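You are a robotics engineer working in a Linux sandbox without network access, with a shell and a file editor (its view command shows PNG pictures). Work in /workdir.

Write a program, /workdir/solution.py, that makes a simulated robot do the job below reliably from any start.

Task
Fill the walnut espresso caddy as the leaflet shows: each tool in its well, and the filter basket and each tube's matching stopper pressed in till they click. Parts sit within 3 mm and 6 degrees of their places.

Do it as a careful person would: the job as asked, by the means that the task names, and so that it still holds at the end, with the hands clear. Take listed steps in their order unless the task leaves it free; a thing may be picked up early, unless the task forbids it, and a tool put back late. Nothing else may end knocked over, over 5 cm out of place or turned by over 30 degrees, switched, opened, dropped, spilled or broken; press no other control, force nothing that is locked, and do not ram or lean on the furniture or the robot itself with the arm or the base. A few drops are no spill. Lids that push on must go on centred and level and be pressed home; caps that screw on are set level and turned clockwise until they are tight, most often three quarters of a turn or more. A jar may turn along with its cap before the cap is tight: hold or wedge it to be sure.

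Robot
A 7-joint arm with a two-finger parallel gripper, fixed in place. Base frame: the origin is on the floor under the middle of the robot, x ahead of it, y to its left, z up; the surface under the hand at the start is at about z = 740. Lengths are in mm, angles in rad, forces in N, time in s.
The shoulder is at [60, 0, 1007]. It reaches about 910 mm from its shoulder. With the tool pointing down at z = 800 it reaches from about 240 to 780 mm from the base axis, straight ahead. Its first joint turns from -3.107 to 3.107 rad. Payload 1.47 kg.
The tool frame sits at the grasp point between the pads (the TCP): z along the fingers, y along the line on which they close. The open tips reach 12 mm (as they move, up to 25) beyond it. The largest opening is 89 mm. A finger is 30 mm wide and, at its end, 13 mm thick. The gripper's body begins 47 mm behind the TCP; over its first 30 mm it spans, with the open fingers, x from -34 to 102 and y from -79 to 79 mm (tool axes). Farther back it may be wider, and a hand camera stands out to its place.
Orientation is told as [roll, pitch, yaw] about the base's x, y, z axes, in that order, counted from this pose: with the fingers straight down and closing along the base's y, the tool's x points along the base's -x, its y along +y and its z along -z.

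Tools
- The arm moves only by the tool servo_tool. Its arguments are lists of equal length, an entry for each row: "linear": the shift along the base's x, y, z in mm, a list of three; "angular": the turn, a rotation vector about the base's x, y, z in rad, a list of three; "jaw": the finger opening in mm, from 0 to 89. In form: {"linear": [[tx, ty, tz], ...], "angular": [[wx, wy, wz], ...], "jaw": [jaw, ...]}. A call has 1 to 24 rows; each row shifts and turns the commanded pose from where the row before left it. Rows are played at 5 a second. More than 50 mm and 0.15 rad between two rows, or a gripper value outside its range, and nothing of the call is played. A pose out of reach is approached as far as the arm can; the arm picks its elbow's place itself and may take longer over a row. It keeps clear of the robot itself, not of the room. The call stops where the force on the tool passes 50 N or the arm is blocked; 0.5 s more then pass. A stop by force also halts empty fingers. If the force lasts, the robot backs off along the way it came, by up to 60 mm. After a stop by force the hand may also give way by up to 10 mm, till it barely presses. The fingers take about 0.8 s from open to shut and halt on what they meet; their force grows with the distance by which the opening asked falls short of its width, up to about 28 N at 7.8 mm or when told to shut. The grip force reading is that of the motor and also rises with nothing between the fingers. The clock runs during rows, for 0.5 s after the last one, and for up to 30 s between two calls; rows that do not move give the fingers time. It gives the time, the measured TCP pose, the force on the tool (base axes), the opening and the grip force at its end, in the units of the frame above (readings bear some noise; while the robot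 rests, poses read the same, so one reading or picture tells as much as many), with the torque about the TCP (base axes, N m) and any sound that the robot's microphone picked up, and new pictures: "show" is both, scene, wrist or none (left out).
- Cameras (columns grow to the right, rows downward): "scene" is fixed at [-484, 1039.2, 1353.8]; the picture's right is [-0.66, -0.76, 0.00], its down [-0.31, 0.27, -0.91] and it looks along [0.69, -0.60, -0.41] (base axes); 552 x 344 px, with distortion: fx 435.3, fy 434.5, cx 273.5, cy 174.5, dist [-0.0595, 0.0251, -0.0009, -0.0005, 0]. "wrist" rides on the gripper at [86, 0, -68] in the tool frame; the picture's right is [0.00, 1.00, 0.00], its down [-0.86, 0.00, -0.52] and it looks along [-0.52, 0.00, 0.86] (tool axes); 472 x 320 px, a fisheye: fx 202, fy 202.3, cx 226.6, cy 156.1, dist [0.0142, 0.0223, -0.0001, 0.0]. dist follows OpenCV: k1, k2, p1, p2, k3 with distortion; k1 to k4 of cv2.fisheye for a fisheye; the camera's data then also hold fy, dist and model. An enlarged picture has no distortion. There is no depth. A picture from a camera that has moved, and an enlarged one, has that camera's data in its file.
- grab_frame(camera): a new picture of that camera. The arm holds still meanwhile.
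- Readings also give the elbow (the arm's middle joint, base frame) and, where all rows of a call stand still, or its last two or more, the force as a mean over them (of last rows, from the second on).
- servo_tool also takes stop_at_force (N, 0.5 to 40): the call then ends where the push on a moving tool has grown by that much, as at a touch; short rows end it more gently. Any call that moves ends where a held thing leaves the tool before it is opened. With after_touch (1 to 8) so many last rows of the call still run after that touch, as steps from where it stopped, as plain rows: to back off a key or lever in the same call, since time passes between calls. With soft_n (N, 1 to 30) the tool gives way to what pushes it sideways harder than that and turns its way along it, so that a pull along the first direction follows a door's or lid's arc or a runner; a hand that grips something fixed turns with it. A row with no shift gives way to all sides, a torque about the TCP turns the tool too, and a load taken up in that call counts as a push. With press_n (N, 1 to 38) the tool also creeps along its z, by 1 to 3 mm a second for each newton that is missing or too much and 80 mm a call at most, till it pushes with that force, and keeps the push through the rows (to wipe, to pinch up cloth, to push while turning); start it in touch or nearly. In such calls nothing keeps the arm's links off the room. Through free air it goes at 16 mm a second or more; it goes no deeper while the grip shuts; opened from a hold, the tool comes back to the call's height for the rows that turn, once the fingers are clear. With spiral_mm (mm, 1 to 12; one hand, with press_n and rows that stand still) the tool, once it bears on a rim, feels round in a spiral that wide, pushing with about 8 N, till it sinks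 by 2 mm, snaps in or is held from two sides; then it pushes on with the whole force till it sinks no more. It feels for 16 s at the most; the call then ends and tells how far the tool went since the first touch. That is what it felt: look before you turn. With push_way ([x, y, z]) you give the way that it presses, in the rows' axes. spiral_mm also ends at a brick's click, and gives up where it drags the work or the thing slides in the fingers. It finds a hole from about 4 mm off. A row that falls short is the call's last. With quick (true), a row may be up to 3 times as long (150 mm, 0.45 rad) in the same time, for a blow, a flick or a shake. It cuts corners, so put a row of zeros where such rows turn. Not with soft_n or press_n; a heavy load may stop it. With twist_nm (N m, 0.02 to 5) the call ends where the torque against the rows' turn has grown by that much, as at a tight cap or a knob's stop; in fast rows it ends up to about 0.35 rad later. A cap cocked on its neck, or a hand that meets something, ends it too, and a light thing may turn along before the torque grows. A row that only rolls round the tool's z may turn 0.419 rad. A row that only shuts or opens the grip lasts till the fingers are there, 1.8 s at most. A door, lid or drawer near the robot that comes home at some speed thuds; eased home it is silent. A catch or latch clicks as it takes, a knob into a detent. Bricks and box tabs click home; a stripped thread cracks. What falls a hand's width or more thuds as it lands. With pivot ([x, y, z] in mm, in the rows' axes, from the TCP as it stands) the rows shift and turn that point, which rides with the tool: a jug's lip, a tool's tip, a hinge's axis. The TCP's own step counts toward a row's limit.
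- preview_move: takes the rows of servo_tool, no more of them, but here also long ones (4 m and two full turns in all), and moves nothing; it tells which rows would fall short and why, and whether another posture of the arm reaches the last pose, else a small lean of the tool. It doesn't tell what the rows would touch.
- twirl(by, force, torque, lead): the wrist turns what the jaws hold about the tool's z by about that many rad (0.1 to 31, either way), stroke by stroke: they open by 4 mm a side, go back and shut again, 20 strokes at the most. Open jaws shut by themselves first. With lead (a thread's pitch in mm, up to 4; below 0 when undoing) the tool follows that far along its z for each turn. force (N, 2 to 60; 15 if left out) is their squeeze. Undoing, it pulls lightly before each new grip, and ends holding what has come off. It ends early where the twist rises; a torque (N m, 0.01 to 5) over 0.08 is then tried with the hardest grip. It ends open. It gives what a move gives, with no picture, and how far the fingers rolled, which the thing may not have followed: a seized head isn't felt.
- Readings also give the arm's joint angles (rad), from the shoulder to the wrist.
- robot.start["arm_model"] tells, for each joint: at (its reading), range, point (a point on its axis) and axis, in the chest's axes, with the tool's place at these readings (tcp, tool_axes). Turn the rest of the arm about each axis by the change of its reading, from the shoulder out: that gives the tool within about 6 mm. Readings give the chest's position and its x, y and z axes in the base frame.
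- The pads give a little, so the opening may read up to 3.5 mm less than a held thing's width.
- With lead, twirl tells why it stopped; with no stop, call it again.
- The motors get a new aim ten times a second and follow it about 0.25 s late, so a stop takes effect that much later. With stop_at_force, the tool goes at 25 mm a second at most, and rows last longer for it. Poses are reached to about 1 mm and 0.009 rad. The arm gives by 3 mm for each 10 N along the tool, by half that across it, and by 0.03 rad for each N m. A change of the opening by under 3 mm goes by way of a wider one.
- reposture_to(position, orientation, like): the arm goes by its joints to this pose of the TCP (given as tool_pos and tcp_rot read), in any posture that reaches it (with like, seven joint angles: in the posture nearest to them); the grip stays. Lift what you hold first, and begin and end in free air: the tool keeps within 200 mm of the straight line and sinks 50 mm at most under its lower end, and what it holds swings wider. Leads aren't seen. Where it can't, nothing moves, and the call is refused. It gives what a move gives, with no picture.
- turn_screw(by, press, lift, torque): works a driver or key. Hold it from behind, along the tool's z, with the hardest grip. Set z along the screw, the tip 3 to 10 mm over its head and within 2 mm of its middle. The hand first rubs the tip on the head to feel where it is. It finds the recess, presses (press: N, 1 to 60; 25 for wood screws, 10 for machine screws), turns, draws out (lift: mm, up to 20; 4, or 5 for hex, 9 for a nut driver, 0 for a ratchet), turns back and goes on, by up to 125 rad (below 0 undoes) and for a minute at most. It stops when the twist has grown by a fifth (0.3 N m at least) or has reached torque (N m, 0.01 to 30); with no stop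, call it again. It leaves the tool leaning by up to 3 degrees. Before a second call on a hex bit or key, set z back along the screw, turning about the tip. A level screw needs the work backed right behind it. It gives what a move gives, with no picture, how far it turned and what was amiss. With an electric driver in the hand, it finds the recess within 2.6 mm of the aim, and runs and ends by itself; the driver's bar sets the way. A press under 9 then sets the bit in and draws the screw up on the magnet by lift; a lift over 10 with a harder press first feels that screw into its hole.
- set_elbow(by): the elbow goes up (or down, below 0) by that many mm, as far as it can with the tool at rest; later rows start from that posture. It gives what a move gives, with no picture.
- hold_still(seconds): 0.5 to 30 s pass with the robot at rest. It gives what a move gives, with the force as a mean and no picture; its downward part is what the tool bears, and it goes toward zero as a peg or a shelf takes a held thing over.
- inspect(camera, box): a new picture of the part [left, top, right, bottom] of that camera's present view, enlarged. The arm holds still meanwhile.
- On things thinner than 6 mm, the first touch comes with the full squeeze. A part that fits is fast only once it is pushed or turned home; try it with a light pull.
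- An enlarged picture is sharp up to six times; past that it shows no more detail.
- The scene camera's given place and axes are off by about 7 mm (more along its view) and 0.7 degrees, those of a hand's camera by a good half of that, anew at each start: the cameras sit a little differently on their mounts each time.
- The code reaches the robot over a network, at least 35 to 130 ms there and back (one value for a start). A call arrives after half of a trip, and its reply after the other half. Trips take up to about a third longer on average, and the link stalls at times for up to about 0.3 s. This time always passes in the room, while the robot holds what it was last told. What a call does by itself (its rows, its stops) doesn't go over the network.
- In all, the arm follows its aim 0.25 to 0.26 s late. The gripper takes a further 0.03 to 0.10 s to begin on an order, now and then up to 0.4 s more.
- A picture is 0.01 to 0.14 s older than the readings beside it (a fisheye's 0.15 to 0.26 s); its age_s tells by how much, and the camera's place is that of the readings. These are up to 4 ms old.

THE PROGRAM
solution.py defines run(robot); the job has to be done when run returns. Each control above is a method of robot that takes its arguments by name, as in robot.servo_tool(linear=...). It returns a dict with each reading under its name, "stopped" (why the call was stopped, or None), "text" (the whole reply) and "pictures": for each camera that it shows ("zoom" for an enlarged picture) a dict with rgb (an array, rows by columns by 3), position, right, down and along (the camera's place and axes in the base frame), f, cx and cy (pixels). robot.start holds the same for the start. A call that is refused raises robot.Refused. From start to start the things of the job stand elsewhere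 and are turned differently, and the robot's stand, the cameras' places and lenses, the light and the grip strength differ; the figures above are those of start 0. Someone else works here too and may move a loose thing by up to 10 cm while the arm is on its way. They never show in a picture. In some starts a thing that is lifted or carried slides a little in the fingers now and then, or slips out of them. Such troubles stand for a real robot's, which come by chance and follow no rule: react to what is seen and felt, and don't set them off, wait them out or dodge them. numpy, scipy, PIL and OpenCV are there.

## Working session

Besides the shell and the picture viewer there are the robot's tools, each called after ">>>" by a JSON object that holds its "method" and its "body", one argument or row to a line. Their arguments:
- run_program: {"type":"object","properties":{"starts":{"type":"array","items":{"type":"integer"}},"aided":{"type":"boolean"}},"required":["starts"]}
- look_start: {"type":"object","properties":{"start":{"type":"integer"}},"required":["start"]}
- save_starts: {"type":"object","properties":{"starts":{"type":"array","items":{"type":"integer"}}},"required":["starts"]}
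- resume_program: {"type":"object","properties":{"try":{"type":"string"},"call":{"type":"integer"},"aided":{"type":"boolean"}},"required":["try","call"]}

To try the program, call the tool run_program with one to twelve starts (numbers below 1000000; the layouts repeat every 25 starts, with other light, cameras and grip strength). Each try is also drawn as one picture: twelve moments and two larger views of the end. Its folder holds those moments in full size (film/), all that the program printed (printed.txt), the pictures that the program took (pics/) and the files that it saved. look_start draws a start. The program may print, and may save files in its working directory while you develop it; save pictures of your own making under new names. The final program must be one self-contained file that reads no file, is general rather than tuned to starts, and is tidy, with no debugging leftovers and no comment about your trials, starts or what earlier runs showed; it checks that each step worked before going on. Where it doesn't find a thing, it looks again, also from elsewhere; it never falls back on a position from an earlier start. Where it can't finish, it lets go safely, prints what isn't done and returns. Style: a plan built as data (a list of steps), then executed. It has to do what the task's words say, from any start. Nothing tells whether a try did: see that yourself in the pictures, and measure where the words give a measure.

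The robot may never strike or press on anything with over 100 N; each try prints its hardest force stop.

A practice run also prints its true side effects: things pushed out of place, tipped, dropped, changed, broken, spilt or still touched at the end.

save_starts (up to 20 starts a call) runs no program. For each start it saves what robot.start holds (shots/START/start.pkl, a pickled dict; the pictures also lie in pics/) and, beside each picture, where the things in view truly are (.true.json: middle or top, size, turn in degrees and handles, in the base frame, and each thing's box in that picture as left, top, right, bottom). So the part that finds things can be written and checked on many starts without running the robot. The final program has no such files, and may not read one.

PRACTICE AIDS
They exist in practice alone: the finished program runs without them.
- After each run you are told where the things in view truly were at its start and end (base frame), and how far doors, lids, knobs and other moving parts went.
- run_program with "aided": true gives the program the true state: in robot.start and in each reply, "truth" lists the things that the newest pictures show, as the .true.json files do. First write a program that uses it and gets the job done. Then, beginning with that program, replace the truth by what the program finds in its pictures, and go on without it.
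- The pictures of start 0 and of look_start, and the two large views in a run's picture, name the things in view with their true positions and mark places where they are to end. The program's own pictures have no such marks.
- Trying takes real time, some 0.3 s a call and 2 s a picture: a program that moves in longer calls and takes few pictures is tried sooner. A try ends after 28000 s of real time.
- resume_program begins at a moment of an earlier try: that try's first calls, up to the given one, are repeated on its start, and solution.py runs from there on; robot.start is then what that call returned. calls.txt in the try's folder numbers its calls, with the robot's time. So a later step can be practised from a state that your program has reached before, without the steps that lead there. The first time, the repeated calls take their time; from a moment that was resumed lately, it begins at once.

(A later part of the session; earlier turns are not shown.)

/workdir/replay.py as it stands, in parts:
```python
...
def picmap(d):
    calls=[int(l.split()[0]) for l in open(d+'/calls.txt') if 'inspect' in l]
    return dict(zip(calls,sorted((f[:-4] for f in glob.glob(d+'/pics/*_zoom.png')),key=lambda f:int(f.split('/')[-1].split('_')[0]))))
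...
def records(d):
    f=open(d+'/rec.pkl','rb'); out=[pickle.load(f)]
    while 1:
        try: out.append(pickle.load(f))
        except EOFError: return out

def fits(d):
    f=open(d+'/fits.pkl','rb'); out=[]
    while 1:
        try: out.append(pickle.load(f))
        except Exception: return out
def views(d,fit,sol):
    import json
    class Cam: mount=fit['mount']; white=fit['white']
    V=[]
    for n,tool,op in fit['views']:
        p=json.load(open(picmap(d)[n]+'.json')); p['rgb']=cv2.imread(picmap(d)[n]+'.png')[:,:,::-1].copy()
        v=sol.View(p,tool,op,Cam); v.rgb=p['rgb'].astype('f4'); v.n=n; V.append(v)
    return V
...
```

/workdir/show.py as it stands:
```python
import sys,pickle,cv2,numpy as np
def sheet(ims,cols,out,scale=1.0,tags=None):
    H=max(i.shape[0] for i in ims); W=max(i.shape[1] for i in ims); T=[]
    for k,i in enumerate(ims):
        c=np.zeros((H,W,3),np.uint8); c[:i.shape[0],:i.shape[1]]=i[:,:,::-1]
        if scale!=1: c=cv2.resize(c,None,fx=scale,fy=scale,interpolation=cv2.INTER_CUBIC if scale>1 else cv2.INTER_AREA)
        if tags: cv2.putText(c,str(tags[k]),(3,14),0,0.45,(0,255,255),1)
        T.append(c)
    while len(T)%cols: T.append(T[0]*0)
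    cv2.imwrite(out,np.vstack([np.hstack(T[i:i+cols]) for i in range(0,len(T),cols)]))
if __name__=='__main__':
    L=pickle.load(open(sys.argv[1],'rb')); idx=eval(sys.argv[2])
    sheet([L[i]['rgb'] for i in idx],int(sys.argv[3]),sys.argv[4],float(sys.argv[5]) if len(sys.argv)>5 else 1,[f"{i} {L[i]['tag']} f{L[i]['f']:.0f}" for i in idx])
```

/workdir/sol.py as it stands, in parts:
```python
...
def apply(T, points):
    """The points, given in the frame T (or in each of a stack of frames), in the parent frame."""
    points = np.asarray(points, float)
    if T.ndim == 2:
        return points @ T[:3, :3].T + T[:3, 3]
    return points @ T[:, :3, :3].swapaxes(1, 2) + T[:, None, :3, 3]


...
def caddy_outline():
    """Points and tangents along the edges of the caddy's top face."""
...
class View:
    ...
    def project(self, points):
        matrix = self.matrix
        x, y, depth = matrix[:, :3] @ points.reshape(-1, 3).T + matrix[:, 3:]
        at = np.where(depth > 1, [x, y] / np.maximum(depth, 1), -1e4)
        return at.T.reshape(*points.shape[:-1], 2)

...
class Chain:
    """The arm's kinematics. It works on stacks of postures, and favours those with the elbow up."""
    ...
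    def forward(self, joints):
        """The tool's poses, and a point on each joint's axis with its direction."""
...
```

>>> {"method": "run_program", "body": {
  "starts": [201,202,203,206,208,209,212,213,216,218,219,220]
}}

```text
start 201: the program ran to its end; ended at 1542 s after 902 calls; force stops 0; side effects: none; picture: runs/013_start201/film.png
truly, at the start (base frame, mm): yellow bean tube middle [558.0, 254.0, 794.0], turned -39.0 degrees; red bean tube middle [678.0, 165.0, 794.0], turned 34.0 degrees; teal bean tube middle [559.0, 393.0, 794.0], turned 167.0 degrees; basket brush middle [660.0, 243.0, 806.0], turned -45.0 degrees; black dosing cup middle [307.0, 481.0, 781.0], turned -104.0 degrees; shot glass middle [292.0, 309.0, 780.0], turned -157.0 degrees; shot glass middle [720.0, 305.0, 768.0], turned 17.0 degrees; coffee tamper middle [415.0, 561.0, 789.0], turned -138.0 degrees; copper coffee leveller middle [237.0, 428.0, 769.0], turned -122.0 degrees; portafilter middle [809.0, 70.0, 766.0], turned 166.0 degrees; yellow tube stopper middle [296.0, 209.0, 750.0], turned 172.0 degrees; red tube stopper middle [614.0, 207.0, 762.0], turned 68.0 degrees; teal tube stopper middle [196.0, 368.0, 762.0], turned -147.0 degrees; filter basket middle [677.0, -103.0, 765.0], turned 161.0 degrees; walnut espresso caddy middle [503.0, 164.0, 774.0], turned -45.0 degrees; espresso caddy board middle [547.0, 207.0, 756.0], turned -45.0 degrees
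truly, at the end (base frame, mm): yellow bean tube middle [496.0, 234.0, 800.0], turned 57.0 degrees; red bean tube middle [440.0, 290.0, 800.0], turned -118.0 degrees; teal bean tube middle [467.0, 263.0, 800.0], turned -90.0 degrees; basket brush middle [447.0, 395.0, 759.0], turned -119.0 degrees; black dosing cup middle [552.0, 171.0, 791.0], turned -141.0 degrees; shot glass middle [591.0, 132.0, 794.0], turned 21.0 degrees; shot glass middle [625.0, 97.0, 794.0], turned -57.0 degrees; coffee tamper middle [390.0, 226.0, 807.0], turned -16.0 degrees; copper coffee leveller middle [439.0, 178.0, 787.0], turned 169.0 degrees; portafilter middle [524.0, 94.0, 789.0], turned -45.0 degrees; yellow tube stopper middle [496.0, 234.0, 845.0], turned -43.0 degrees; red tube stopper middle [440.0, 290.0, 845.0], turned -49.0 degrees; teal tube stopper middle [467.0, 263.0, 845.0], turned -70.0 degrees; filter basket middle [562.0, 56.0, 792.0], turned -39.0 degrees; walnut espresso caddy middle [503.0, 164.0, 774.0], turned -45.0 degrees; espresso caddy board middle [547.0, 207.0, 756.0], turned -45.0 degrees
brush: there is no place to take it to
brush: there is no place to take it to
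brush: there is no place to take it to
brush: there is no place to take it to
brush: there is no place to take it to
brush: there is no place to take it to
brush: there is no place to take it to
seat brush: it could not be seated
portafilter: it is not seen between the fingers
brush: the hand cannot get at it
brush: there is no place to take it to
brush: there is no place to take it to
brush: there is no place to take it to
brush: the hand cannot get at it
brush: the hand cannot get at it
brush: the hand cannot get at it
seat brush: it could not be seated
Not done: seat brush.

start 202: the program ran to its end; ended at 1213 s after 748 calls; force stops 0; side effects: none; picture: runs/013_start202/film.png
truly, at the start (base frame, mm): yellow bean tube middle [260.0, 367.0, 794.0], turned -53.0 degrees; red bean tube middle [426.0, 506.0, 794.0], turned -78.0 degrees; teal bean tube middle [692.0, 382.0, 782.0], turned -139.0 degrees; basket brush middle [695.0, 278.0, 806.0], turned -45.0 degrees; black dosing cup middle [390.0, 623.0, 775.0], turned 84.0 degrees; shot glass middle [357.0, 313.0, 780.0], turned -25.0 degrees; shot glass middle [727.0, 14.0, 780.0], turned 165.0 degrees; coffee tamper middle [193.0, 488.0, 760.0], turned -138.0 degrees; copper coffee leveller middle [299.0, 542.0, 757.0], turned -50.0 degrees; portafilter middle [834.0, 92.0, 766.0], turned -28.0 degrees; yellow tube stopper middle [311.0, 427.0, 762.0], turned 29.0 degrees; red tube stopper middle [498.0, 437.0, 762.0], turned 128.0 degrees; teal tube stopper middle [607.0, 430.0, 762.0], turned -155.0 degrees; filter basket middle [629.0, -44.0, 762.0], turned -30.0 degrees; walnut espresso caddy middle [538.0, 199.0, 774.0], turned -45.0 degrees; espresso caddy board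 middle [582.0, 243.0, 756.0], turned -45.0 degrees
truly, at the end (base frame, mm): yellow bean tube middle [532.0, 269.0, 800.0], turned 153.0 degrees; red bean tube middle [475.0, 327.0, 800.0], turned -84.0 degrees; teal bean tube middle [504.0, 298.0, 800.0], turned -48.0 degrees; basket brush middle [555.0, 240.0, 812.0], turned 2.0 degrees; black dosing cup middle [588.0, 206.0, 791.0], turned -35.0 degrees; shot glass middle [627.0, 168.0, 794.0], turned -170.0 degrees; shot glass middle [661.0, 133.0, 794.0], turned -136.0 degrees; coffee tamper middle [426.0, 262.0, 807.0], turned -10.0 degrees; copper coffee leveller middle [474.0, 213.0, 787.0], turned -107.0 degrees; portafilter middle [560.0, 129.0, 789.0], turned -45.0 degrees; yellow tube stopper middle [532.0, 269.0, 845.0], turned -106.0 degrees; red tube stopper middle [475.0, 327.0, 845.0], turned -73.0 degrees; teal tube stopper middle [504.0, 298.0, 845.0], turned 116.0 degrees; filter basket middle [597.0, 91.0, 792.0], turned -45.0 degrees; walnut espresso caddy middle [539.0, 199.0, 774.0], turned -45.0 degrees; espresso caddy board middle [582.0, 243.0, 756.0], turned -45.0 degrees
press basket: it did not click
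press basket: it did not click
Not done: press basket.

start 203: the program ran to its end; ended at 1654 s after 934 calls; force stops 0; side effects: none; picture: runs/013_start203/film.png
truly, at the start (base frame, mm): yellow bean tube middle [521.0, 539.0, 752.0], turned -45.0 degrees; red bean tube middle [664.0, 161.0, 794.0], turned -51.0 degrees; teal bean tube middle [348.0, 464.0, 794.0], turned -174.0 degrees; basket brush middle [660.0, 243.0, 806.0], turned -45.0 degrees; black dosing cup middle [285.0, 510.0, 776.0], turned 55.0 degrees; shot glass middle [358.0, 594.0, 773.0], turned 65.0 degrees; shot glass middle [763.0, 300.0, 761.0], turned 133.0 degrees; coffee tamper middle [190.0, 439.0, 777.0], turned 109.0 degrees; copper coffee leveller middle [388.0, 380.0, 769.0], turned 49.0 degrees; portafilter middle [835.0, 30.0, 766.0], turned -70.0 degrees; yellow tube stopper middle [432.0, 544.0, 762.0], turned 29.0 degrees; red tube stopper middle [238.0, 249.0, 753.0], turned -44.0 degrees; teal tube stopper middle [242.0, 328.0, 762.0], turned 173.0 degrees; filter basket middle [639.0, -66.0, 765.0], turned 59.0 degrees
truly, at the end (base frame, mm): yellow bean tube middle [495.0, 234.0, 800.0], turned -24.0 degrees; red bean tube middle [439.0, 290.0, 800.0], turned 115.0 degrees; teal bean tube middle [467.0, 262.0, 800.0], turned 178.0 degrees; basket brush middle [518.0, 204.0, 812.0], turned -31.0 degrees; black dosing cup middle [551.0, 171.0, 791.0], turned -126.0 degrees; shot glass middle [625.0, 97.0, 794.0], turned 82.0 degrees; shot glass middle [591.0, 132.0, 794.0], turned 172.0 degrees; coffee tamper middle [390.0, 226.0, 807.0], turned -153.0 degrees; copper coffee leveller middle [438.0, 178.0, 787.0], turned -16.0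 degrees; portafilter middle [524.0, 94.0, 789.0], turned -46.0 degrees; yellow tube stopper middle [495.0, 234.0, 845.0], turned 157.0 degrees; red tube stopper middle [439.0, 290.0, 845.0], turned -147.0 degrees; teal tube stopper middle [467.0, 262.0, 845.0], turned -53.0 degrees; filter basket middle [561.0, 55.0, 792.0], turned 171.0 degrees; walnut espresso caddy middle [503.0, 164.0, 774.0], turned -45.0 degrees; espresso caddy board middle [547.0, 207.0, 756.0], turned -45.0 degrees
yellow stopper: it is no longer where it was
brush: there is no place to take it to
The caddy is filled.

start 206: the program ran to its end; ended at 1266 s after 806 calls; force stops 0; side effects: none; picture: runs/013_start206/film.png
truly, at the start (base frame, mm): yellow bean tube middle [658.0, 371.0, 782.0], turned -55.0 degrees; red bean tube middle [233.0, 273.0, 782.0], turned 14.0 degrees; teal bean tube middle [715.0, 179.0, 794.0], turned 43.0 degrees; basket brush middle [554.0, 349.0, 806.0], turned -45.0 degrees; black dosing cup middle [156.0, 608.0, 774.0], turned -159.0 degrees; shot glass middle [185.0, 366.0, 780.0], turned -40.0 degrees; shot glass middle [646.0, 276.0, 780.0], turned -76.0 degrees; coffee tamper middle [365.0, 598.0, 789.0], turned -168.0 degrees; copper coffee leveller middle [223.0, 509.0, 769.0], turned 126.0 degrees; portafilter middle [647.0, 121.0, 769.0], turned -45.0 degrees; yellow tube stopper middle [414.0, 552.0, 762.0], turned 9.0 degrees; red tube stopper middle [484.0, 482.0, 762.0], turned 158.0 degrees; teal tube stopper middle [329.0, 513.0, 762.0], turned 94.0 degrees; filter basket middle [567.0, 20.0, 765.0], turned 92.0 degrees
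truly, at the end (base frame, mm): yellow bean tube middle [389.0, 340.0, 800.0], turned 25.0 degrees; red bean tube middle [333.0, 396.0, 800.0], turned 57.0 degrees; teal bean tube middle [361.0, 368.0, 800.0], turned -103.0 degrees; basket brush middle [413.0, 310.0, 812.0], turned -63.0 degrees; black dosing cup middle [446.0, 277.0, 791.0], turned -163.0 degrees; shot glass middle [519.0, 203.0, 794.0], turned 174.0 degrees; shot glass middle [485.0, 238.0, 794.0], turned -37.0 degrees; coffee tamper middle [285.0, 333.0, 807.0], turned 3.0 degrees; copper coffee leveller middle [332.0, 284.0, 787.0], turned 98.0 degrees; portafilter middle [418.0, 200.0, 789.0], turned -45.0 degrees; yellow tube stopper middle [389.0, 340.0, 845.0], turned 9.0 degrees; red tube stopper middle [333.0, 396.0, 845.0], turned 23.0 degrees; teal tube stopper middle [361.0, 368.0, 845.0], turned 26.0 degrees; filter basket middle [455.0, 162.0, 792.0], turned 111.0 degrees; walnut espresso caddy middle [397.0, 270.0, 774.0], turned -45.0 degrees; espresso caddy board middle [440.0, 313.0, 756.0], turned -45.0 degrees
seat red tube: it is not to be seen
seat red stopper: the red tube is not in place
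press red stopper: it is not in its seat
inner glass: it is no longer where it was
The caddy is filled.

start 208: the program ran to its end; ended at 1259 s after 776 calls; force stops 0; side effects: none; picture: runs/013_start208/film.png
truly, at the start (base frame, mm): yellow bean tube middle [612.0, 204.0, 794.0], turned -121.0 degrees; red bean tube middle [190.0, 308.0, 794.0], turned 154.0 degrees; teal bean tube middle [506.0, 361.0, 794.0], turned 61.0 degrees; basket brush middle [554.0, 278.0, 806.0], turned -45.0 degrees; black dosing cup middle [367.0, 446.0, 781.0], turned 54.0 degrees; shot glass middle [111.0, 484.0, 773.0], turned 78.0 degrees; shot glass middle [651.0, 294.0, 768.0], turned -126.0 degrees; coffee tamper middle [413.0, 354.0, 789.0], turned 28.0 degrees; copper coffee leveller middle [269.0, 442.0, 769.0], turned -135.0 degrees; portafilter middle [717.0, -12.0, 758.0], turned -64.0 degrees; yellow tube stopper middle [230.0, 626.0, 750.0], turned 114.0 degrees; red tube stopper middle [389.0, 515.0, 762.0], turned -81.0 degrees; teal tube stopper middle [252.0, 342.0, 762.0], turned 53.0 degrees; filter basket middle [590.0, -60.0, 765.0], turned 12.0 degrees; walnut espresso caddy middle [397.0, 199.0, 774.0], turned -45.0 degrees; espresso caddy board middle [440.0, 243.0, 756.0], turned -45.0 degrees
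truly, at the end (base frame, mm): yellow bean tube middle [390.0, 270.0, 800.0], turned -80.0 degrees; red bean tube middle [334.0, 326.0, 800.0], turned 106.0 degrees; teal bean tube middle [362.0, 297.0, 800.0], turned -175.0 degrees; basket brush middle [413.0, 239.0, 812.0], turned 159.0 degrees; black dosing cup middle [445.0, 207.0, 791.0], turned -137.0 degrees; shot glass middle [519.0, 133.0, 794.0], turned -100.0 degrees; shot glass middle [485.0, 167.0, 794.0], turned 141.0 degrees; coffee tamper middle [285.0, 261.0, 807.0], turned 65.0 degrees; copper coffee leveller middle [333.0, 214.0, 787.0], turned -22.0 degrees; portafilter middle [418.0, 128.0, 789.0], turned -45.0 degrees; yellow tube stopper middle [390.0, 270.0, 845.0], turned 89.0 degrees; red tube stopper middle [334.0, 326.0, 845.0], turned -86.0 degrees; teal tube stopper middle [362.0, 297.0, 845.0], turned 29.0 degrees; filter basket middle [456.0, 91.0, 792.0], turned 170.0 degrees; walnut espresso caddy middle [397.0, 199.0, 774.0], turned -45.0 degrees; espresso caddy board middle [441.0, 243.0, 756.0], turned -45.0 degrees
seat red tube: it is not to be seen
seat red stopper: the red tube is not in place
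press red stopper: it is not in its seat
The caddy is filled.

start 209: the program ran to its end; ended at 1621 s after 971 calls; force stops 0; side effects: ec holder on the floor; picture: runs/013_start209/film.png
truly, at the start (base frame, mm): yellow bean tube middle [313.0, 122.0, 782.0], turned -49.0 degrees; red bean tube middle [575.0, 387.0, 774.0], turned -144.0 degrees; teal bean tube middle [379.0, 450.0, 794.0], turned -118.0 degrees; basket brush middle [624.0, 207.0, 806.0], turned -45.0 degrees; black dosing cup middle [246.0, 376.0, 781.0], turned 71.0 degrees; shot glass middle [348.0, 339.0, 780.0], turned -129.0 degrees; shot glass middle [741.0, 247.0, 761.0], turned -43.0 degrees; coffee tamper middle [198.0, 279.0, 789.0], turned 26.0 degrees; copper coffee leveller middle [262.0, 508.0, 757.0], turned 63.0 degrees; portafilter middle [717.0, 48.0, 766.0], turned -136.0 degrees; yellow tube stopper middle [440.0, 353.0, 762.0], turned -14.0 degrees; red tube stopper middle [182.0, 417.0, 750.0], turned -172.0 degrees; teal tube stopper middle [497.0, 272.0, 762.0], turned 142.0 degrees; filter basket middle [650.0, -78.0, 765.0], turned -128.0 degrees; walnut espresso caddy middle [468.0, 128.0, 774.0], turned -45.0 degrees
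truly, at the end (base frame, mm): yellow bean tube middle [460.0, 199.0, 800.0], turned -163.0 degrees; red bean tube middle [403.0, 256.0, 800.0], turned 54.0 degrees; teal bean tube middle [431.0, 227.0, 800.0], turned 149.0 degrees; basket brush middle [483.0, 168.0, 812.0], turned -67.0 degrees; black dosing cup middle [516.0, 136.0, 791.0], turned -31.0 degrees; shot glass middle [590.0, 62.0, 794.0], turned -145.0 degrees; shot glass middle [556.0, 97.0, 794.0], turned 66.0 degrees; coffee tamper middle [354.0, 191.0, 807.0], turned 135.0 degrees; copper coffee leveller middle [403.0, 143.0, 787.0], turned 172.0 degrees; yellow tube stopper middle [460.0, 199.0, 845.0], turned 122.0 degrees; red tube stopper middle [403.0, 256.0, 845.0], turned 5.0 degrees; teal tube stopper middle [431.0, 227.0, 845.0], turned -106.0 degrees; filter basket middle [650.0, -78.0, 765.0], turned -128.0 degrees; walnut espresso caddy middle [468.0, 128.0, 774.0], turned -45.0 degrees; espresso caddy board middle [511.0, 172.0, 756.0], turned -45.0 degrees
tamper: the held thing left the tool; the commanded pose is now the measured one
tamper: the held thing left the tool; the commanded pose is now the measured one
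portafilter: the robot refused: it found no way there; nothing moved
seat portafilter: it is not to be seen
seat basket: the portafilter is not in place
press basket: it is not in its seat
seat portafilter: it is not to be seen
seat basket: the portafilter is not in place
press basket: it is not in its seat
Not done: seat portafilter, seat basket, press basket.

start 212: the program ran to its end; ended at 1357 s after 862 calls; force stops 0; side effects: none; picture: runs/013_start212/film.png
truly, at the start (base frame, mm): yellow bean tube middle [381.0, 559.0, 794.0], turned -39.0 degrees; red bean tube middle [428.0, 456.0, 794.0], turned 65.0 degrees; teal bean tube middle [590.0, 144.0, 794.0], turned 53.0 degrees; basket brush middle [589.0, 384.0, 806.0], turned -45.0 degrees; black dosing cup middle [319.0, 531.0, 781.0], turned 40.0 degrees; shot glass middle [559.0, 335.0, 780.0], turned -133.0 degrees; shot glass middle [539.0, 590.0, 761.0], turned 137.0 degrees; coffee tamper middle [225.0, 443.0, 789.0], turned 147.0 degrees; copper coffee leveller middle [223.0, 658.0, 764.0], turned -24.0 degrees; portafilter middle [743.0, 185.0, 766.0], turned 106.0 degrees; yellow tube stopper middle [622.0, 445.0, 752.0], turned -19.0 degrees; red tube stopper middle [181.0, 479.0, 762.0], turned 38.0 degrees; teal tube stopper middle [307.0, 749.0, 750.0], turned -26.0 degrees; filter basket middle [630.0, 40.0, 765.0], turned 92.0 degrees
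truly, at the end (base frame, mm): yellow bean tube middle [425.0, 375.0, 800.0], turned 81.0 degrees; red bean tube middle [369.0, 432.0, 800.0], turned 22.0 degrees; teal bean tube middle [397.0, 403.0, 800.0], turned 90.0 degrees; basket brush middle [448.0, 345.0, 812.0], turned -129.0 degrees; black dosing cup middle [481.0, 312.0, 791.0], turned -30.0 degrees; shot glass middle [520.0, 273.0, 794.0], turned 146.0 degrees; shot glass middle [555.0, 239.0, 794.0], turned 8.0 degrees; coffee tamper middle [320.0, 367.0, 807.0], turned 164.0 degrees; copper coffee leveller middle [368.0, 319.0, 787.0], turned -147.0 degrees; portafilter middle [453.0, 235.0, 789.0], turned -45.0 degrees; yellow tube stopper middle [425.0, 375.0, 845.0], turned 85.0 degrees; red tube stopper middle [369.0, 432.0, 845.0], turned -132.0 degrees; teal tube stopper middle [333.0, 817.0, 750.0], turned -29.0 degrees; filter basket middle [491.0, 197.0, 792.0], turned -151.0 degrees; walnut espresso caddy middle [432.0, 305.0, 774.0], turned -45.0 degrees; espresso caddy board middle [476.0, 349.0, 756.0], turned -45.0 degrees
teal stopper: it is no longer where it was
teal stopper: the hand cannot get at it
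teal stopper: the hand cannot get at it
teal stopper: the hand cannot get at it
teal stopper: the hand cannot get at it
teal stopper: the hand cannot get at it
teal stopper: the hand cannot get at it
seat teal stopper: it could not be seated
press teal stopper: it is not in its seat
teal stopper: the hand cannot get at it
teal stopper: the hand cannot get at it
teal stopper: the hand cannot get at it
teal stopper: the hand cannot get at it
teal stopper: the hand cannot get at it
teal stopper: the hand cannot get at it
teal stopper: the hand cannot get at it
seat teal stopper: it could not be seated
press teal stopper: it is not in its seat
Not done: seat teal stopper, press teal stopper.

start 213: the program ran to its end; ended at 1197 s after 698 calls; force stops 0; side effects: none; picture: runs/013_start213/film.png
truly, at the start (base frame, mm): yellow bean tube middle [489.0, -101.0, 794.0], turned 22.0 degrees; red bean tube middle [518.0, 30.0, 794.0], turned -107.0 degrees; teal bean tube middle [462.0, 98.0, 794.0], turned -60.0 degrees; basket brush middle [538.0, -295.0, 806.0], turned -90.0 degrees; black dosing cup middle [284.0, -7.0, 781.0], turned 42.0 degrees; shot glass middle [592.0, -221.0, 780.0], turned 64.0 degrees; shot glass middle [552.0, -530.0, 780.0], turned 85.0 degrees; coffee tamper middle [433.0, -10.0, 789.0], turned -90.0 degrees; copper coffee leveller middle [357.0, 101.0, 769.0], turned -49.0 degrees; portafilter middle [412.0, -578.0, 766.0], turned -81.0 degrees; yellow tube stopper middle [357.0, -14.0, 762.0], turned -131.0 degrees; red tube stopper middle [520.0, 169.0, 750.0], turned 13.0 degrees; teal tube stopper middle [590.0, 60.0, 762.0], turned 88.0 degrees; filter basket middle [286.0, -538.0, 765.0], turned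 -144.0 degrees; walnut espresso caddy middle [371.0, -240.0, 774.0], turned -90.0 degrees; espresso caddy board middle [433.0, -240.0, 756.0], turned -90.0 degrees
truly, at the end (base frame, mm): yellow bean tube middle [416.0, -185.0, 800.0], turned 143.0 degrees; red bean tube middle [416.0, -106.0, 800.0], turned 98.0 degrees; teal bean tube middle [416.0, -145.0, 800.0], turned 103.0 degrees; basket brush middle [410.0, -224.0, 812.0], turned 140.0 degrees; black dosing cup middle [411.0, -270.0, 791.0], turned -27.0 degrees; shot glass middle [411.0, -374.0, 794.0], turned -84.0 degrees; shot glass middle [411.0, -325.0, 794.0], turned -112.0 degrees; coffee tamper middle [337.0, -116.0, 807.0], turned -165.0 degrees; copper coffee leveller middle [336.0, -184.0, 787.0], turned -124.0 degrees; portafilter middle [336.0, -304.0, 789.0], turned -90.0 degrees; yellow tube stopper middle [416.0, -185.0, 845.0], turned -27.0 degrees; red tube stopper middle [416.0, -106.0, 845.0], turned -19.0 degrees; teal tube stopper middle [416.0, -145.0, 845.0], turned -106.0 degrees; filter basket middle [336.0, -358.0, 792.0], turned -172.0 degrees; walnut espresso caddy middle [371.0, -240.0, 774.0], turned -90.0 degrees; espresso caddy board middle [433.0, -240.0, 756.0], turned -90.0 degrees
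inner glass: it slipped out of the fingers
The caddy is filled.

start 216: the program ran to its end; ended at 1841 s after 1068 calls; force stops 0; side effects: none; picture: runs/013_start216/film.png
truly, at the start (base frame, mm): yellow bean tube middle [745.0, 270.0, 782.0], turned 78.0 degrees; red bean tube middle [343.0, 469.0, 794.0], turned 111.0 degrees; teal bean tube middle [673.0, 364.0, 765.0], turned -20.0 degrees; basket brush middle [695.0, 207.0, 806.0], turned -45.0 degrees; black dosing cup middle [395.0, 517.0, 781.0], turned -152.0 degrees; shot glass middle [244.0, 406.0, 773.0], turned 4.0 degrees; shot glass middle [738.0, 117.0, 780.0], turned 51.0 degrees; coffee tamper middle [154.0, 376.0, 761.0], turned 54.0 degrees; copper coffee leveller middle [263.0, 284.0, 769.0], turned 129.0 degrees; portafilter middle [871.0, -39.0, 766.0], turned -77.0 degrees; yellow tube stopper middle [387.0, 316.0, 762.0], turned 159.0 degrees; red tube stopper middle [565.0, 412.0, 762.0], turned 0.0 degrees; teal tube stopper middle [499.0, 376.0, 762.0], turned 70.0 degrees; filter basket middle [670.0, -156.0, 762.0], turned -173.0 degrees; walnut espresso caddy middle [538.0, 128.0, 774.0], turned -45.0 degrees; espresso caddy board middle [582.0, 172.0, 756.0], turned -45.0 degrees
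truly, at the end (base frame, mm): yellow bean tube middle [531.0, 198.0, 800.0], turned 167.0 degrees; red bean tube middle [475.0, 255.0, 800.0], turned 52.0 degrees; teal bean tube middle [503.0, 226.0, 800.0], turned -130.0 degrees; basket brush middle [554.0, 168.0, 812.0], turned -16.0 degrees; black dosing cup middle [587.0, 136.0, 791.0], turned -169.0 degrees; shot glass middle [661.0, 62.0, 794.0], turned -3.0 degrees; shot glass middle [627.0, 96.0, 794.0], turned 110.0 degrees; coffee tamper middle [425.0, 190.0, 807.0], turned 135.0 degrees; copper coffee leveller middle [474.0, 143.0, 787.0], turned -121.0 degrees; portafilter middle [559.0, 57.0, 789.0], turned -45.0 degrees; yellow tube stopper middle [531.0, 198.0, 845.0], turned -34.0 degrees; red tube stopper middle [475.0, 255.0, 845.0], turned -13.0 degrees; teal tube stopper middle [503.0, 226.0, 845.0], turned 69.0 degrees; filter basket middle [597.0, 20.0, 792.0], turned -156.0 degrees; walnut espresso caddy middle [538.0, 128.0, 774.0], turned -45.0 degrees; espresso caddy board middle [582.0, 172.0, 756.0], turned -45.0 degrees
brush: there is no place to take it to
cup: it is no longer where it was
outer glass: it slipped out of the fingers
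tamper: the robot refused: it found no way there; nothing moved
portafilter: the hand cannot get at it
portafilter: it slipped out of the fingers
portafilter: there is no place to take it to
The caddy is filled.

start 218: the program ran to its end; ended at 1285 s after 735 calls; force stops 0; side effects: none; picture: runs/013_start218/film.png
truly, at the start (base frame, mm): yellow bean tube middle [223.0, 542.0, 782.0], turned -92.0 degrees; red bean tube middle [256.0, 419.0, 794.0], turned -102.0 degrees; teal bean tube middle [752.0, 169.0, 794.0], turned 84.0 degrees; basket brush middle [624.0, 278.0, 806.0], turned -45.0 degrees; black dosing cup middle [295.0, 614.0, 769.0], turned -173.0 degrees; shot glass middle [250.0, 247.0, 774.0], turned -49.0 degrees; shot glass middle [552.0, 497.0, 765.0], turned 128.0 degrees; coffee tamper middle [576.0, 388.0, 789.0], turned 177.0 degrees; copper coffee leveller middle [190.0, 395.0, 769.0], turned 137.0 degrees; portafilter middle [721.0, -31.0, 766.0], turned -71.0 degrees; yellow tube stopper middle [445.0, 496.0, 762.0], turned 102.0 degrees; red tube stopper middle [428.0, 426.0, 762.0], turned -13.0 degrees; teal tube stopper middle [392.0, 569.0, 762.0], turned 172.0 degrees; filter basket middle [664.0, 230.0, 765.0], turned -88.0 degrees; walnut espresso caddy middle [468.0, 199.0, 774.0], turned -45.0 degrees; espresso caddy board middle [511.0, 243.0, 756.0], turned -45.0 degrees
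truly, at the end (base frame, mm): yellow bean tube middle [460.0, 270.0, 800.0], turned -105.0 degrees; red bean tube middle [404.0, 325.0, 800.0], turned 77.0 degrees; teal bean tube middle [433.0, 298.0, 800.0], turned -153.0 degrees; basket brush middle [483.0, 239.0, 812.0], turned 159.0 degrees; black dosing cup middle [517.0, 206.0, 791.0], turned -17.0 degrees; shot glass middle [590.0, 133.0, 794.0], turned -137.0 degrees; shot glass middle [555.0, 167.0, 794.0], turned 41.0 degrees; coffee tamper middle [355.0, 262.0, 807.0], turned 161.0 degrees; copper coffee leveller middle [404.0, 213.0, 787.0], turned 68.0 degrees; portafilter middle [489.0, 129.0, 789.0], turned -45.0 degrees; yellow tube stopper middle [460.0, 270.0, 845.0], turned 61.0 degrees; red tube stopper middle [404.0, 325.0, 845.0], turned 156.0 degrees; teal tube stopper middle [433.0, 298.0, 845.0], turned -16.0 degrees; filter basket middle [526.0, 91.0, 792.0], turned -172.0 degrees; walnut espresso caddy middle [468.0, 199.0, 774.0], turned -45.0 degrees; espresso caddy board middle [511.0, 243.0, 756.0], turned -45.0 degrees
yellow stopper: it is no longer where it was
The caddy is filled.

start 219: the program ran to its end; ended at 1923 s after 1127 calls; force stops 0; side effects: ec holder on the floor; picture: runs/013_start219/film.png
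truly, at the start (base frame, mm): yellow bean tube middle [533.0, 358.0, 794.0], turned 15.0 degrees; red bean tube middle [683.0, 435.0, 752.0], turned -45.0 degrees; teal bean tube middle [749.0, 185.0, 794.0], turned 28.0 degrees; basket brush middle [624.0, 349.0, 806.0], turned -45.0 degrees; black dosing cup middle [268.0, 590.0, 781.0], turned 95.0 degrees; shot glass middle [257.0, 405.0, 780.0], turned -152.0 degrees; shot glass middle [711.0, 315.0, 780.0], turned 67.0 degrees; coffee tamper middle [335.0, 515.0, 789.0], turned 91.0 degrees; copper coffee leveller middle [146.0, 524.0, 763.0], turned 20.0 degrees; portafilter middle [695.0, 7.0, 766.0], turned 72.0 degrees; yellow tube stopper middle [479.0, 560.0, 762.0], turned -140.0 degrees; red tube stopper middle [361.0, 656.0, 762.0], turned -121.0 degrees; teal tube stopper middle [542.0, 499.0, 762.0], turned -164.0 degrees; filter basket middle [578.0, 64.0, 765.0], turned 28.0 degrees; walnut espresso caddy middle [468.0, 270.0, 774.0], turned -45.0 degrees; espresso caddy board middle [511.0, 313.0, 756.0], turned -45.0 degrees
truly, at the end (base frame, mm): yellow bean tube middle [460.0, 340.0, 800.0], turned -128.0 degrees; red bean tube middle [404.0, 396.0, 800.0], turned -98.0 degrees; teal bean tube middle [432.0, 369.0, 800.0], turned 141.0 degrees; basket brush middle [209.0, 437.0, 759.0], turned 85.0 degrees; black dosing cup middle [516.0, 278.0, 791.0], turned 57.0 degrees; shot glass middle [590.0, 204.0, 794.0], turned -146.0 degrees; shot glass middle [556.0, 238.0, 794.0], turned -3.0 degrees; coffee tamper middle [355.0, 333.0, 807.0], turned 34.0 degrees; copper coffee leveller middle [403.0, 284.0, 787.0], turned -27.0 degrees; portafilter middle [406.0, -391.0, 14.0], turned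 -16.0 degrees; yellow tube stopper middle [449.0, 352.0, 853.0], turned -94.0 degrees; red tube stopper middle [404.0, 396.0, 845.0], turned -53.0 degrees; teal tube stopper middle [432.0, 369.0, 845.0], turned 172.0 degrees; filter basket middle [578.0, 65.0, 765.0], turned 28.0 degrees; walnut espresso caddy middle [467.0, 270.0, 774.0], turned -45.0 degrees; espresso caddy board middle [511.0, 313.0, 756.0], turned -45.0 degrees
teal stopper: it is no longer where it was
brush: the arm fell short
brush: there is no place to take it to
brush: there is no place to take it to
brush: there is no place to take it to
brush: there is no place to take it to
brush: there is no place to take it to
brush: there is no place to take it to
seat brush: it could not be seated
portafilter: the robot refused: it found no way there; nothing moved
seat portafilter: it is not to be seen
seat basket: the portafilter is not in place
press basket: it is not in its seat
seat yellow stopper: it is not to be seen
press yellow stopper: it is not in its seat
brush: there is no place to take it to
brush: there is no place to take it to
brush: there is no place to take it to
brush: the hand cannot get at it
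brush: the hand cannot get at it
brush: there is no place to take it to
brush: the hand cannot get at it
seat brush: it could not be seated
seat portafilter: it is not to be seen
seat basket: the portafilter is not in place
press basket: it is not in its seat
Not done: seat yellow stopper, press yellow stopper, seat brush, seat portafilter, seat basket, press basket.

start 220: the program ran to its end; ended at 40 s after 19 calls; force stops 0; side effects: none; picture: runs/013_start220/film.png
truly, at the start (base frame, mm): yellow bean tube middle [367.0, 685.0, 752.0], turned -47.0 degrees; red bean tube middle [273.0, 458.0, 794.0], turned 4.0 degrees; teal bean tube middle [671.0, 111.0, 794.0], turned -152.0 degrees; basket brush middle [554.0, 349.0, 806.0], turned -45.0 degrees; black dosing cup middle [162.0, 604.0, 775.0], turned -35.0 degrees; shot glass middle [160.0, 373.0, 780.0], turned 151.0 degrees; shot glass middle [667.0, 272.0, 780.0], turned 66.0 degrees; coffee tamper middle [503.0, 536.0, 760.0], turned 107.0 degrees; copper coffee leveller middle [94.0, 535.0, 764.0], turned 172.0 degrees; portafilter middle [523.0, -1.0, 763.0], turned -31.0 degrees; yellow tube stopper middle [156.0, 476.0, 762.0], turned 32.0 degrees; red tube stopper middle [380.0, 566.0, 762.0], turned -46.0 degrees; teal tube stopper middle [334.0, 483.0, 762.0], turned -87.0 degrees; filter basket middle [702.0, 200.0, 765.0], turned 122.0 degrees
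truly, at the end (base frame, mm): yellow bean tube middle [367.0, 685.0, 752.0], turned -47.0 degrees; red bean tube middle [273.0, 458.0, 794.0], turned 4.0 degrees; teal bean tube middle [671.0, 111.0, 794.0], turned -152.0 degrees; basket brush middle [554.0, 349.0, 806.0], turned -45.0 degrees; black dosing cup middle [162.0, 604.0, 775.0], turned -35.0 degrees; shot glass middle [160.0, 373.0, 780.0], turned 151.0 degrees; shot glass middle [667.0, 272.0, 780.0], turned 66.0 degrees; coffee tamper middle [503.0, 536.0, 760.0], turned 107.0 degrees; copper coffee leveller middle [94.0, 535.0, 764.0], turned 172.0 degrees; portafilter middle [523.0, -1.0, 763.0], turned -31.0 degrees; yellow tube stopper middle [156.0, 476.0, 762.0], turned 32.0 degrees; red tube stopper middle [380.0, 566.0, 762.0], turned -46.0 degrees; teal tube stopper middle [334.0, 483.0, 762.0], turned -87.0 degrees; filter basket middle [702.0, 200.0, 765.0], turned 122.0 degrees
find_caddy: the robot refused: it found no way there; nothing moved
Not done: seat red tube, seat teal tube, seat yellow tube, seat red stopper, press red stopper, seat teal stopper, press teal stopper, seat yellow stopper, press yellow stopper, seat brush, seat cup, seat inner glass, seat outer glass, seat tamper, seat leveller, seat portafilter, seat basket, press basket.
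```

```bash
cd /workdir
ls runs/013_start209; tail -5 runs/013_start220/trace.txt; tail -3 runs/013_start220/calls.txt | cut -c1-400; for s in 209 219 216; do grep -n -B12 -A22 REFUSED runs/013_start$s/trace.txt | cut -c1-150 | head -42; echo; done
```

```text
calls.txt
film
film.png
fits.pkl
pics
printed.txt
rec.pkl
solution.py
trace.txt
  15   30   54    caddy 4 [ 5.9  1.2 -1.1] yaw -0.41 sup 0.24
  19   34   76 REFUSED reposture_to it found no way there; nothing moved
  19   34   76 TROUBLE the robot refused: it found no way there; nothing moved
  19   34   76 END
16 33.0 s reposture_to
17 34.1 s hold_still
18 34.2 s inspect
200- 730 1208 2021   release [-56. -35. -12.] t0.0
201- 739 1219 2036    caddy 2 [ 0.3  1.  -0.1] yaw 0.08 sup 0.75
202- 739 1219 2037   recheck leveller 2 c0.14 e0.80 [-0.3  0.5  0.6] t0.6
203- 739 1219 2037 SEATED leveller
204- 747 1230 2061   seek portafilter 2 [229.8  68.3 -28.3] t6.0 c0.64 e0.59 | next 68 c0.62 e0.37
205- 747 1230 2066   plan b0 tilt 6 tight 0.3 [-68.   -0.   40.5]
206- 752 1243 2074   recheck portafilter 1 c0.88 e0.62 [0.  1.1 0.9] t2.8
207- 757 1253 2085    held c0.56 e0.61 dmid [-0.2 -0.8  1.1] drot [-0.3 -0.5  0.8] w 22.6
208- 762 1261 2097    held c0.36 e0.53 dmid [-0.2  0.3  2.1] drot [ 0.  -0.8 -0.4] w 22.6
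209- 762 1261 2097    caddy 1 [-0.5  2.4 -0. ] yaw -0.33 sup 0.00
210- 778 1288 2136    caddy 4 [-4.   1.   0.8] yaw 0.03 sup 0.09
211- 793 1318 2173    caddy 4 [-2.4 -0.1  0.5] yaw 1.32 sup 0.08
212: 794 1318 2174 REFUSED reposture_to it found no way there; nothing moved
213- 794 1318 2174 TROUBLE the robot refused: it found no way there; nothing moved
214: 795 1318 2178 REFUSED reposture_to it found no way there; nothing moved
215- 795 1318 2178 TROUBLE the robot refused: it found no way there; nothing moved
216- 804 1358 2209    HEARD thud
217- 804 1358 2209   release [-189.3 -890.4  -37.5] t8.3
218- 813 1372 2228   seek portafilter 2 [-242.7 -863.8  -24.7] t9.6 c0.09 e0.12 | next 13 c0.08 e0.12
219- 813 1372 2232   seek portafilter 2 [-184.4 -683.   -45.2] t6.6 c0.10 e0.17 | next 12 c0.10 e0.16
220- 849 1417 2275   recheck basket 12 c0.76 e0.46 [ 0.2 -1.3 -2.6] t3.1
221- 849 1417 2280   seek portafilter 12 [  7.5 -92.    6.6] t6.6 c0.13 e0.16 | next 14 c0.15 e0.14
222- 849 1417 2290   seek portafilter 12 [ -80.9 -124.2  -75.3] t8.9 c0.11 e0.21 | next 251 c0.11 e0.19
223- 885 1469 2341   recheck basket 12 c0.76 e0.50 [ 0.2 -0.6 -2.5] t2.3
224- 885 1469 2349   seek portafilter 12 [-314.8 -162.7  -83.2] t23.2 c0.08 e0.22 | next 13 c0.07 e0.22
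225- 885 1469 2364   seek portafilter 12 [-452.9 -247.3  -53.2] t15.0 c0.17 e0.22 | next 10 c0.17 e0.21
226- 885 1469 2367 TROUBLE it is not to be seen
227- 885 1469 2367 TROUBLE the portafilter is not in place
228- 885 1469 2367 TROUBLE it is not in its seat
229- 897 1511 2395    caddy 4 [-0.6  0.5  0. ] yaw 0.45 sup 0.49
230- 897 1511 2396   recheck brush 4 c-0.23 e0.43 [ 0.2  0.6 -1.6] t0.8
231- 897 1511 2396   recheck cup 4 c-0.12 e0.38 [ 1.7  0.6 -0.5] t2.4
232- 897 1511 2397   recheck inner glass 4 c-0.17 e0.51 [0.5 0.7 0. ] t0.7
233- 897 1511 2397   recheck leveller 4 c0.13 e0.55 [-1.1 -0.5  0.4] t1.9
234- 897 1511 2397   recheck outer glass 4 c0.20 e0.51 [ 0.2 -0.2 -0.4] t0.7
235- 897 1511 2397   recheck red stopper 4 c0.60 e0.63 [0.2 0.1 0.7] t0.9
236- 897 1511 2398   recheck red tube 4 c-0.49 e0.44 [ 0.1  0.2 -0.2] t0.4

198- 725 1210 2214   release [-56. -35. -12.] t0.0
199- 734 1223 2229    caddy 2 [-0.   0.5 -0. ] yaw -0.03 sup 0.76
200- 734 1223 2230   recheck leveller 2 c0.16 e0.76 [0.3 0.5 0.3] t1.1
201- 734 1223 2230 SEATED leveller
202- 742 1233 2251   seek portafilter 2 [321.7  28.4 -28.8] t6.2 c0.43 e0.59 | next 250 c0.42 e0.42
203- 742 1233 2255   plan b0 tilt 6 tight 0.4 [-68.   -0.   40.5]
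204- 747 1248 2262   recheck portafilter 1 c0.43 e0.53 [ 0.1 -0.6  1. ] t4.2
205- 752 1258 2282    held c-0.24 e0.58 dmid [ 0.4 -0.3  1.5] drot [-0.3  0.9  0.4] w 22.8
206- 757 1277 2318    held c0.06 e0.49 dmid [-0.3 -0.2 -2.2] drot [ 0.  -1.5  0.4] w 22.8
207- 762 1292 2333    held c0.08 e0.52 dmid [0.1 0.  0. ] drot [-0.   0.4 -0.1] w 22.8
208- 762 1292 2333    caddy 1 [-0.4  1.9 -0. ] yaw -0.02 sup 0.00
209- 778 1323 2366    caddy 4 [ 0.5  4.9 -0. ] yaw -0.21 sup 0.19
210: 782 1326 2384 REFUSED reposture_to it found no way there; nothing moved
211- 782 1326 2384 TROUBLE the robot refused: it found no way there; nothing moved
212: 783 1326 2386 REFUSED reposture_to it found no way there; nothing moved
213- 783 1326 2386 TROUBLE the robot refused: it found no way there; nothing moved
214- 792 1370 2414    HEARD thud
215- 792 1370 2414   release [ 409.2 -419.7  -39.3] t4.6
216- 801 1382 2430   seek portafilter 2 [ 418.4 -414.7  -41.7] t1.1 c-0.59 e0.17 | next 6 c-0.58 e0.14
217- 801 1382 2433   seek portafilter 2 [ 239.  -277.7  -42.4] t24.2 c0.01 e0.25 | next 14 c0.02 e0.24
218- 837 1425 2478   recheck basket 12 c0.72 e0.45 [-0.3  0.5  0.9] t4.2
219- 837 1425 2478   recheck brush 12 c-0.14 e0.53 [ 4.8  1.  -1.1] t3.7
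220- 837 1425 2484   seek portafilter 12 [-135.1  -69.4    6.4] t8.0 c0.07 e0.17 | next 5 c0.08 e0.16
221- 837 1425 2485   seek brush 12 [466.9 -25.9 -81. ] t6.0 c-0.34 e0.40 | next 7 c-0.35 e0.40
222- 837 1425 2493   seek portafilter 12 [-133.6  -72.    -0.1] t11.2 c0.08 e0.16 | next 12 c0.09 e0.14
223- 837 1425 2496   seek brush 12 [466.9 -25.9 -81. ] t6.0 c-0.34 e0.40 | next 7 c-0.35 e0.40
224- 873 1483 2549   recheck basket 12 c0.70 e0.41 [0.2 2.4 0.4] t13.1
225- 873 1483 2558   seek portafilter 12 [-267.9 -216.3  -43.5] t8.3 c0.07 e0.26 | next 7 c0.07 e0.25
226- 873 1483 2563   seek brush 12 [-259.8  -33.9  -25.8] t88.2 c-0.04 e0.47 | next 7 c-0.13 e0.40
227- 881 1504 2576   seek brush 2 [-259.5  -32.9  -22.9] t90.1 c0.24 e0.66 | next 6 c0.17 e0.56
228- 881 1504 2585   seek portafilter 12 [-267.9 -216.3  -43.5] t8.3 c0.07 e0.26 | next 7 c0.07 e0.25
229- 881 1504 2587 TROUBLE it is not to be seen
230- 881 1504 2587 TROUBLE the portafilter is not in place
231- 881 1504 2587 TROUBLE it is not in its seat
232- 893 1538 2611    caddy 4 [-0.6  0.5  0.2] yaw 0.41 sup 0.49
233- 893 1538 2612   recheck cup 4 c0.05 e0.38 [1.5 0.7 0.4] t1.5
234- 893 1538 2612   recheck inner glass 4 c-0.20 e0.55 [-0.2  0.5  0.2] t0.6

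196- 711 1185 2090    held c0.42 e0.63 dmid [ 1.   0.1 -0.8] drot [0.  0.1 0. ] w 42.1
197- 711 1185 2090    caddy 1 [0.9 0.2 2.1] yaw 0.34 sup 0.55
198- 720 1194 2100    align [ 0.1 -0.4  0.1] [-0.1  0.   0.2]
199- 721 1199 2106    insert True [-0.2 -1.1  7.3] tilt 1 F [ 0.8 -0.1  1.5]
200- 722 1200 2107   release [134.  40. -16.] t0.0
201- 731 1208 2120    caddy 2 [-0.3  0.1 -1.9] yaw -0.50 sup 0.75
202- 731 1208 2122   recheck outer glass 2 c-0.08 e0.71 [ 0.4  0.8 -1.5] t0.1
203- 731 1208 2122 SEATED outer glass
204- 739 1220 2139   seek tamper 2 [-409.7  -96.9  -16. ] t98.3 c0.72 e0.66 | next 10 c0.60 e0.32
205- 739 1220 2144   plan b50 tilt 48 tight 0.5 [-16.8   0.   69.1]
206- 745 1236 2151   recheck tamper 1 c0.93 e0.62 [-1.5 -0.1 -0.2] t0.5
207- 750 1246 2159    held c0.81 e0.59 dmid [ 1.8  0.3 -1. ] drot [-0.5  0.5  0.6] w 33.1
208: 752 1249 2162 REFUSED reposture_to it found no way there; nothing moved
209- 752 1249 2162 TROUBLE the robot refused: it found no way there; nothing moved
210: 754 1250 2165 REFUSED reposture_to it found no way there; nothing moved
211- 754 1250 2165 TROUBLE the robot refused: it found no way there; nothing moved
212- 757 1260 2173   release [-408.9  -97.6  -15.7] t98.7
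213- 767 1276 2192   seek tamper 2 [-409.3  -98.   -16.2] t98.1 c0.72 e0.65 | next 6 c0.83 e0.38
214- 767 1276 2199   plan b55 tilt 43 tight 0.4 [-19.6   0.   68.7]
215- 773 1288 2208   recheck tamper 1 c0.95 e0.61 [-1.1 -0.1 -0.4] t0.5
216- 778 1298 2218    held c0.82 e0.65 dmid [ 1.8  0.1 -1.8] drot [-0.   0.4  0. ] w 33.3
217- 783 1307 2229    held c0.19 e0.58 dmid [ 0.2  0.  -0.4] drot [-0.1 -0.5  0.2] w 33.3
218- 786 1313 2234   release [-298.    56.   -29.6] t0.0
219- 795 1324 2247   seek tamper 2 [-296.5   56.   -30. ] t0.1 c0.50 e0.57 | next 69 c0.42 e0.13
220- 795 1324 2252   plan b0 tilt 0 tight 0.2 [ 0.   0.  73.5]
221- 800 1338 2260   recheck tamper 1 c0.46 e0.59 [-0.4  0.3  1.1] t0.1
222- 805 1348 2267    held c0.38 e0.60 dmid [0.3 0.2 0.4] drot [-0.3 -0.3 -0. ] w 34.0
223- 810 1356 2277    held c0.24 e0.55 dmid [ 0.4  0.  -0.5] drot [ 0.3 -0.4  0. ] w 34.0
224- 810 1356 2277    caddy 1 [-0.1 -0.7  1.1] yaw 0.09 sup 0.67
225- 819 1365 2286    align [-0.7  0.2  0.1] [0.  0.2 0.5]
226- 820 1370 2290    insert True [-0.5  0.6  0.6] tilt 1 F [-0.1  0.3 -0.8]
227- 821 1371 2291   release [-124.  -35.  -12.] t0.0
228- 830 1383 2303    caddy 2 [ 0.   0.1 -1.2] yaw 0.12 sup 0.70
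229- 830 1383 2304   recheck tamper 2 c-0.02 e0.53 [ 0.9 -1.6 -0.9] t1.6
230- 830 1383 2304 SEATED tamper
231- 838 1395 2318   seek leveller 2 [-304.8  -85.2  -29.7] t0.6 c0.85 e0.68 | next 5 c0.87 e0.42
232- 838 1395 2322   plan b0 tilt 0 tight 0.2 [ 0.   0.  42.5]
```

```bash
cd /workdir; cat > m6.py <<'E'
import sol,numpy as np,glob
from replay import *
np.set_printoptions(suppress=True,linewidth=170,precision=2)
mx=[]
for d in sorted(glob.glob('runs/013_*')):
    R=records(d); ch=sol.Chain(R[0]); last=R[0]
    for i,(n,k,r) in enumerate(R[1:],1):
        if n=='reposture_to':
            q0=np.array(last['joint angles']); q1=np.array(k['like'])
            path=ch.forward(np.linspace(q0,q1,40))[0][:,:3,3]; a,b=path[0],path[-1]
            t=np.clip((path-a)@(b-a)/((b-a)@(b-a)+1e-9),0,1); dev=np.linalg.norm(path-a-t[:,None]*(b-a),axis=1).max(); sink=min(a[2],b[2])-path[:,2].min()
            if isinstance(r,str): print(d[-3:],i,'REF',q0,q1,'dev %.0f sink %.0f'%(dev,sink),b)
            else:
                err=abs(np.array(r['joint angles'])-q1).max(); mx.append((dev,sink,err))
                if err>0.15 or dev>150: print(d[-3:],i,'ok ',q0,q1,'dev %.0f sink %.0f'%(dev,sink),np.array(r['joint angles'])-q1)
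        if not isinstance(r,str): last=r
mx=np.array(mx); print(len(mx),np.percentile(mx,[50,90,99,100],axis=0))
E
python3 m6.py
```

```text
Traceback (most recent call last):
  File "/workdir/m6.py", line 9, in <module>
    q0=np.array(last['joint angles']); q1=np.array(k['like'])
                ~~~~^^^^^^^^^^^^^^^^
KeyError: 'joint angles'
```

```bash
cd /workdir; cat > m7.py <<'E'
import sys,sol,numpy as np,cv2
from replay import *
from show import sheet
d=sys.argv[1]; ims=[]
for i in eval(sys.argv[2]):
    f=[f for f in fits(d) if f['kind']=='caddy' and f['views'][-1][0]==i][0]
    for v in views(d,f,sol):
        im=np.clip(255*(v.rgb/255)**0.7,0,255).astype('u1').copy()
        for u in v.project(sol.apply(f['T'],sol.caddy_outline()[0])):
            if abs(u).max()<5000: cv2.circle(im,(int(round(u[0])),int(round(u[1]))),1,(0,255,0),-1)
        ims.append(im)
for n in eval(sys.argv[3]): ims.append(cv2.imread(picmap(d)[n]+'.png')[:,:,::-1].copy())
sheet(ims,3,'v/a.png')
E
python3 m7.py runs/013_start220 "[15]" "[3,18]"
```

```text
(no output)
```

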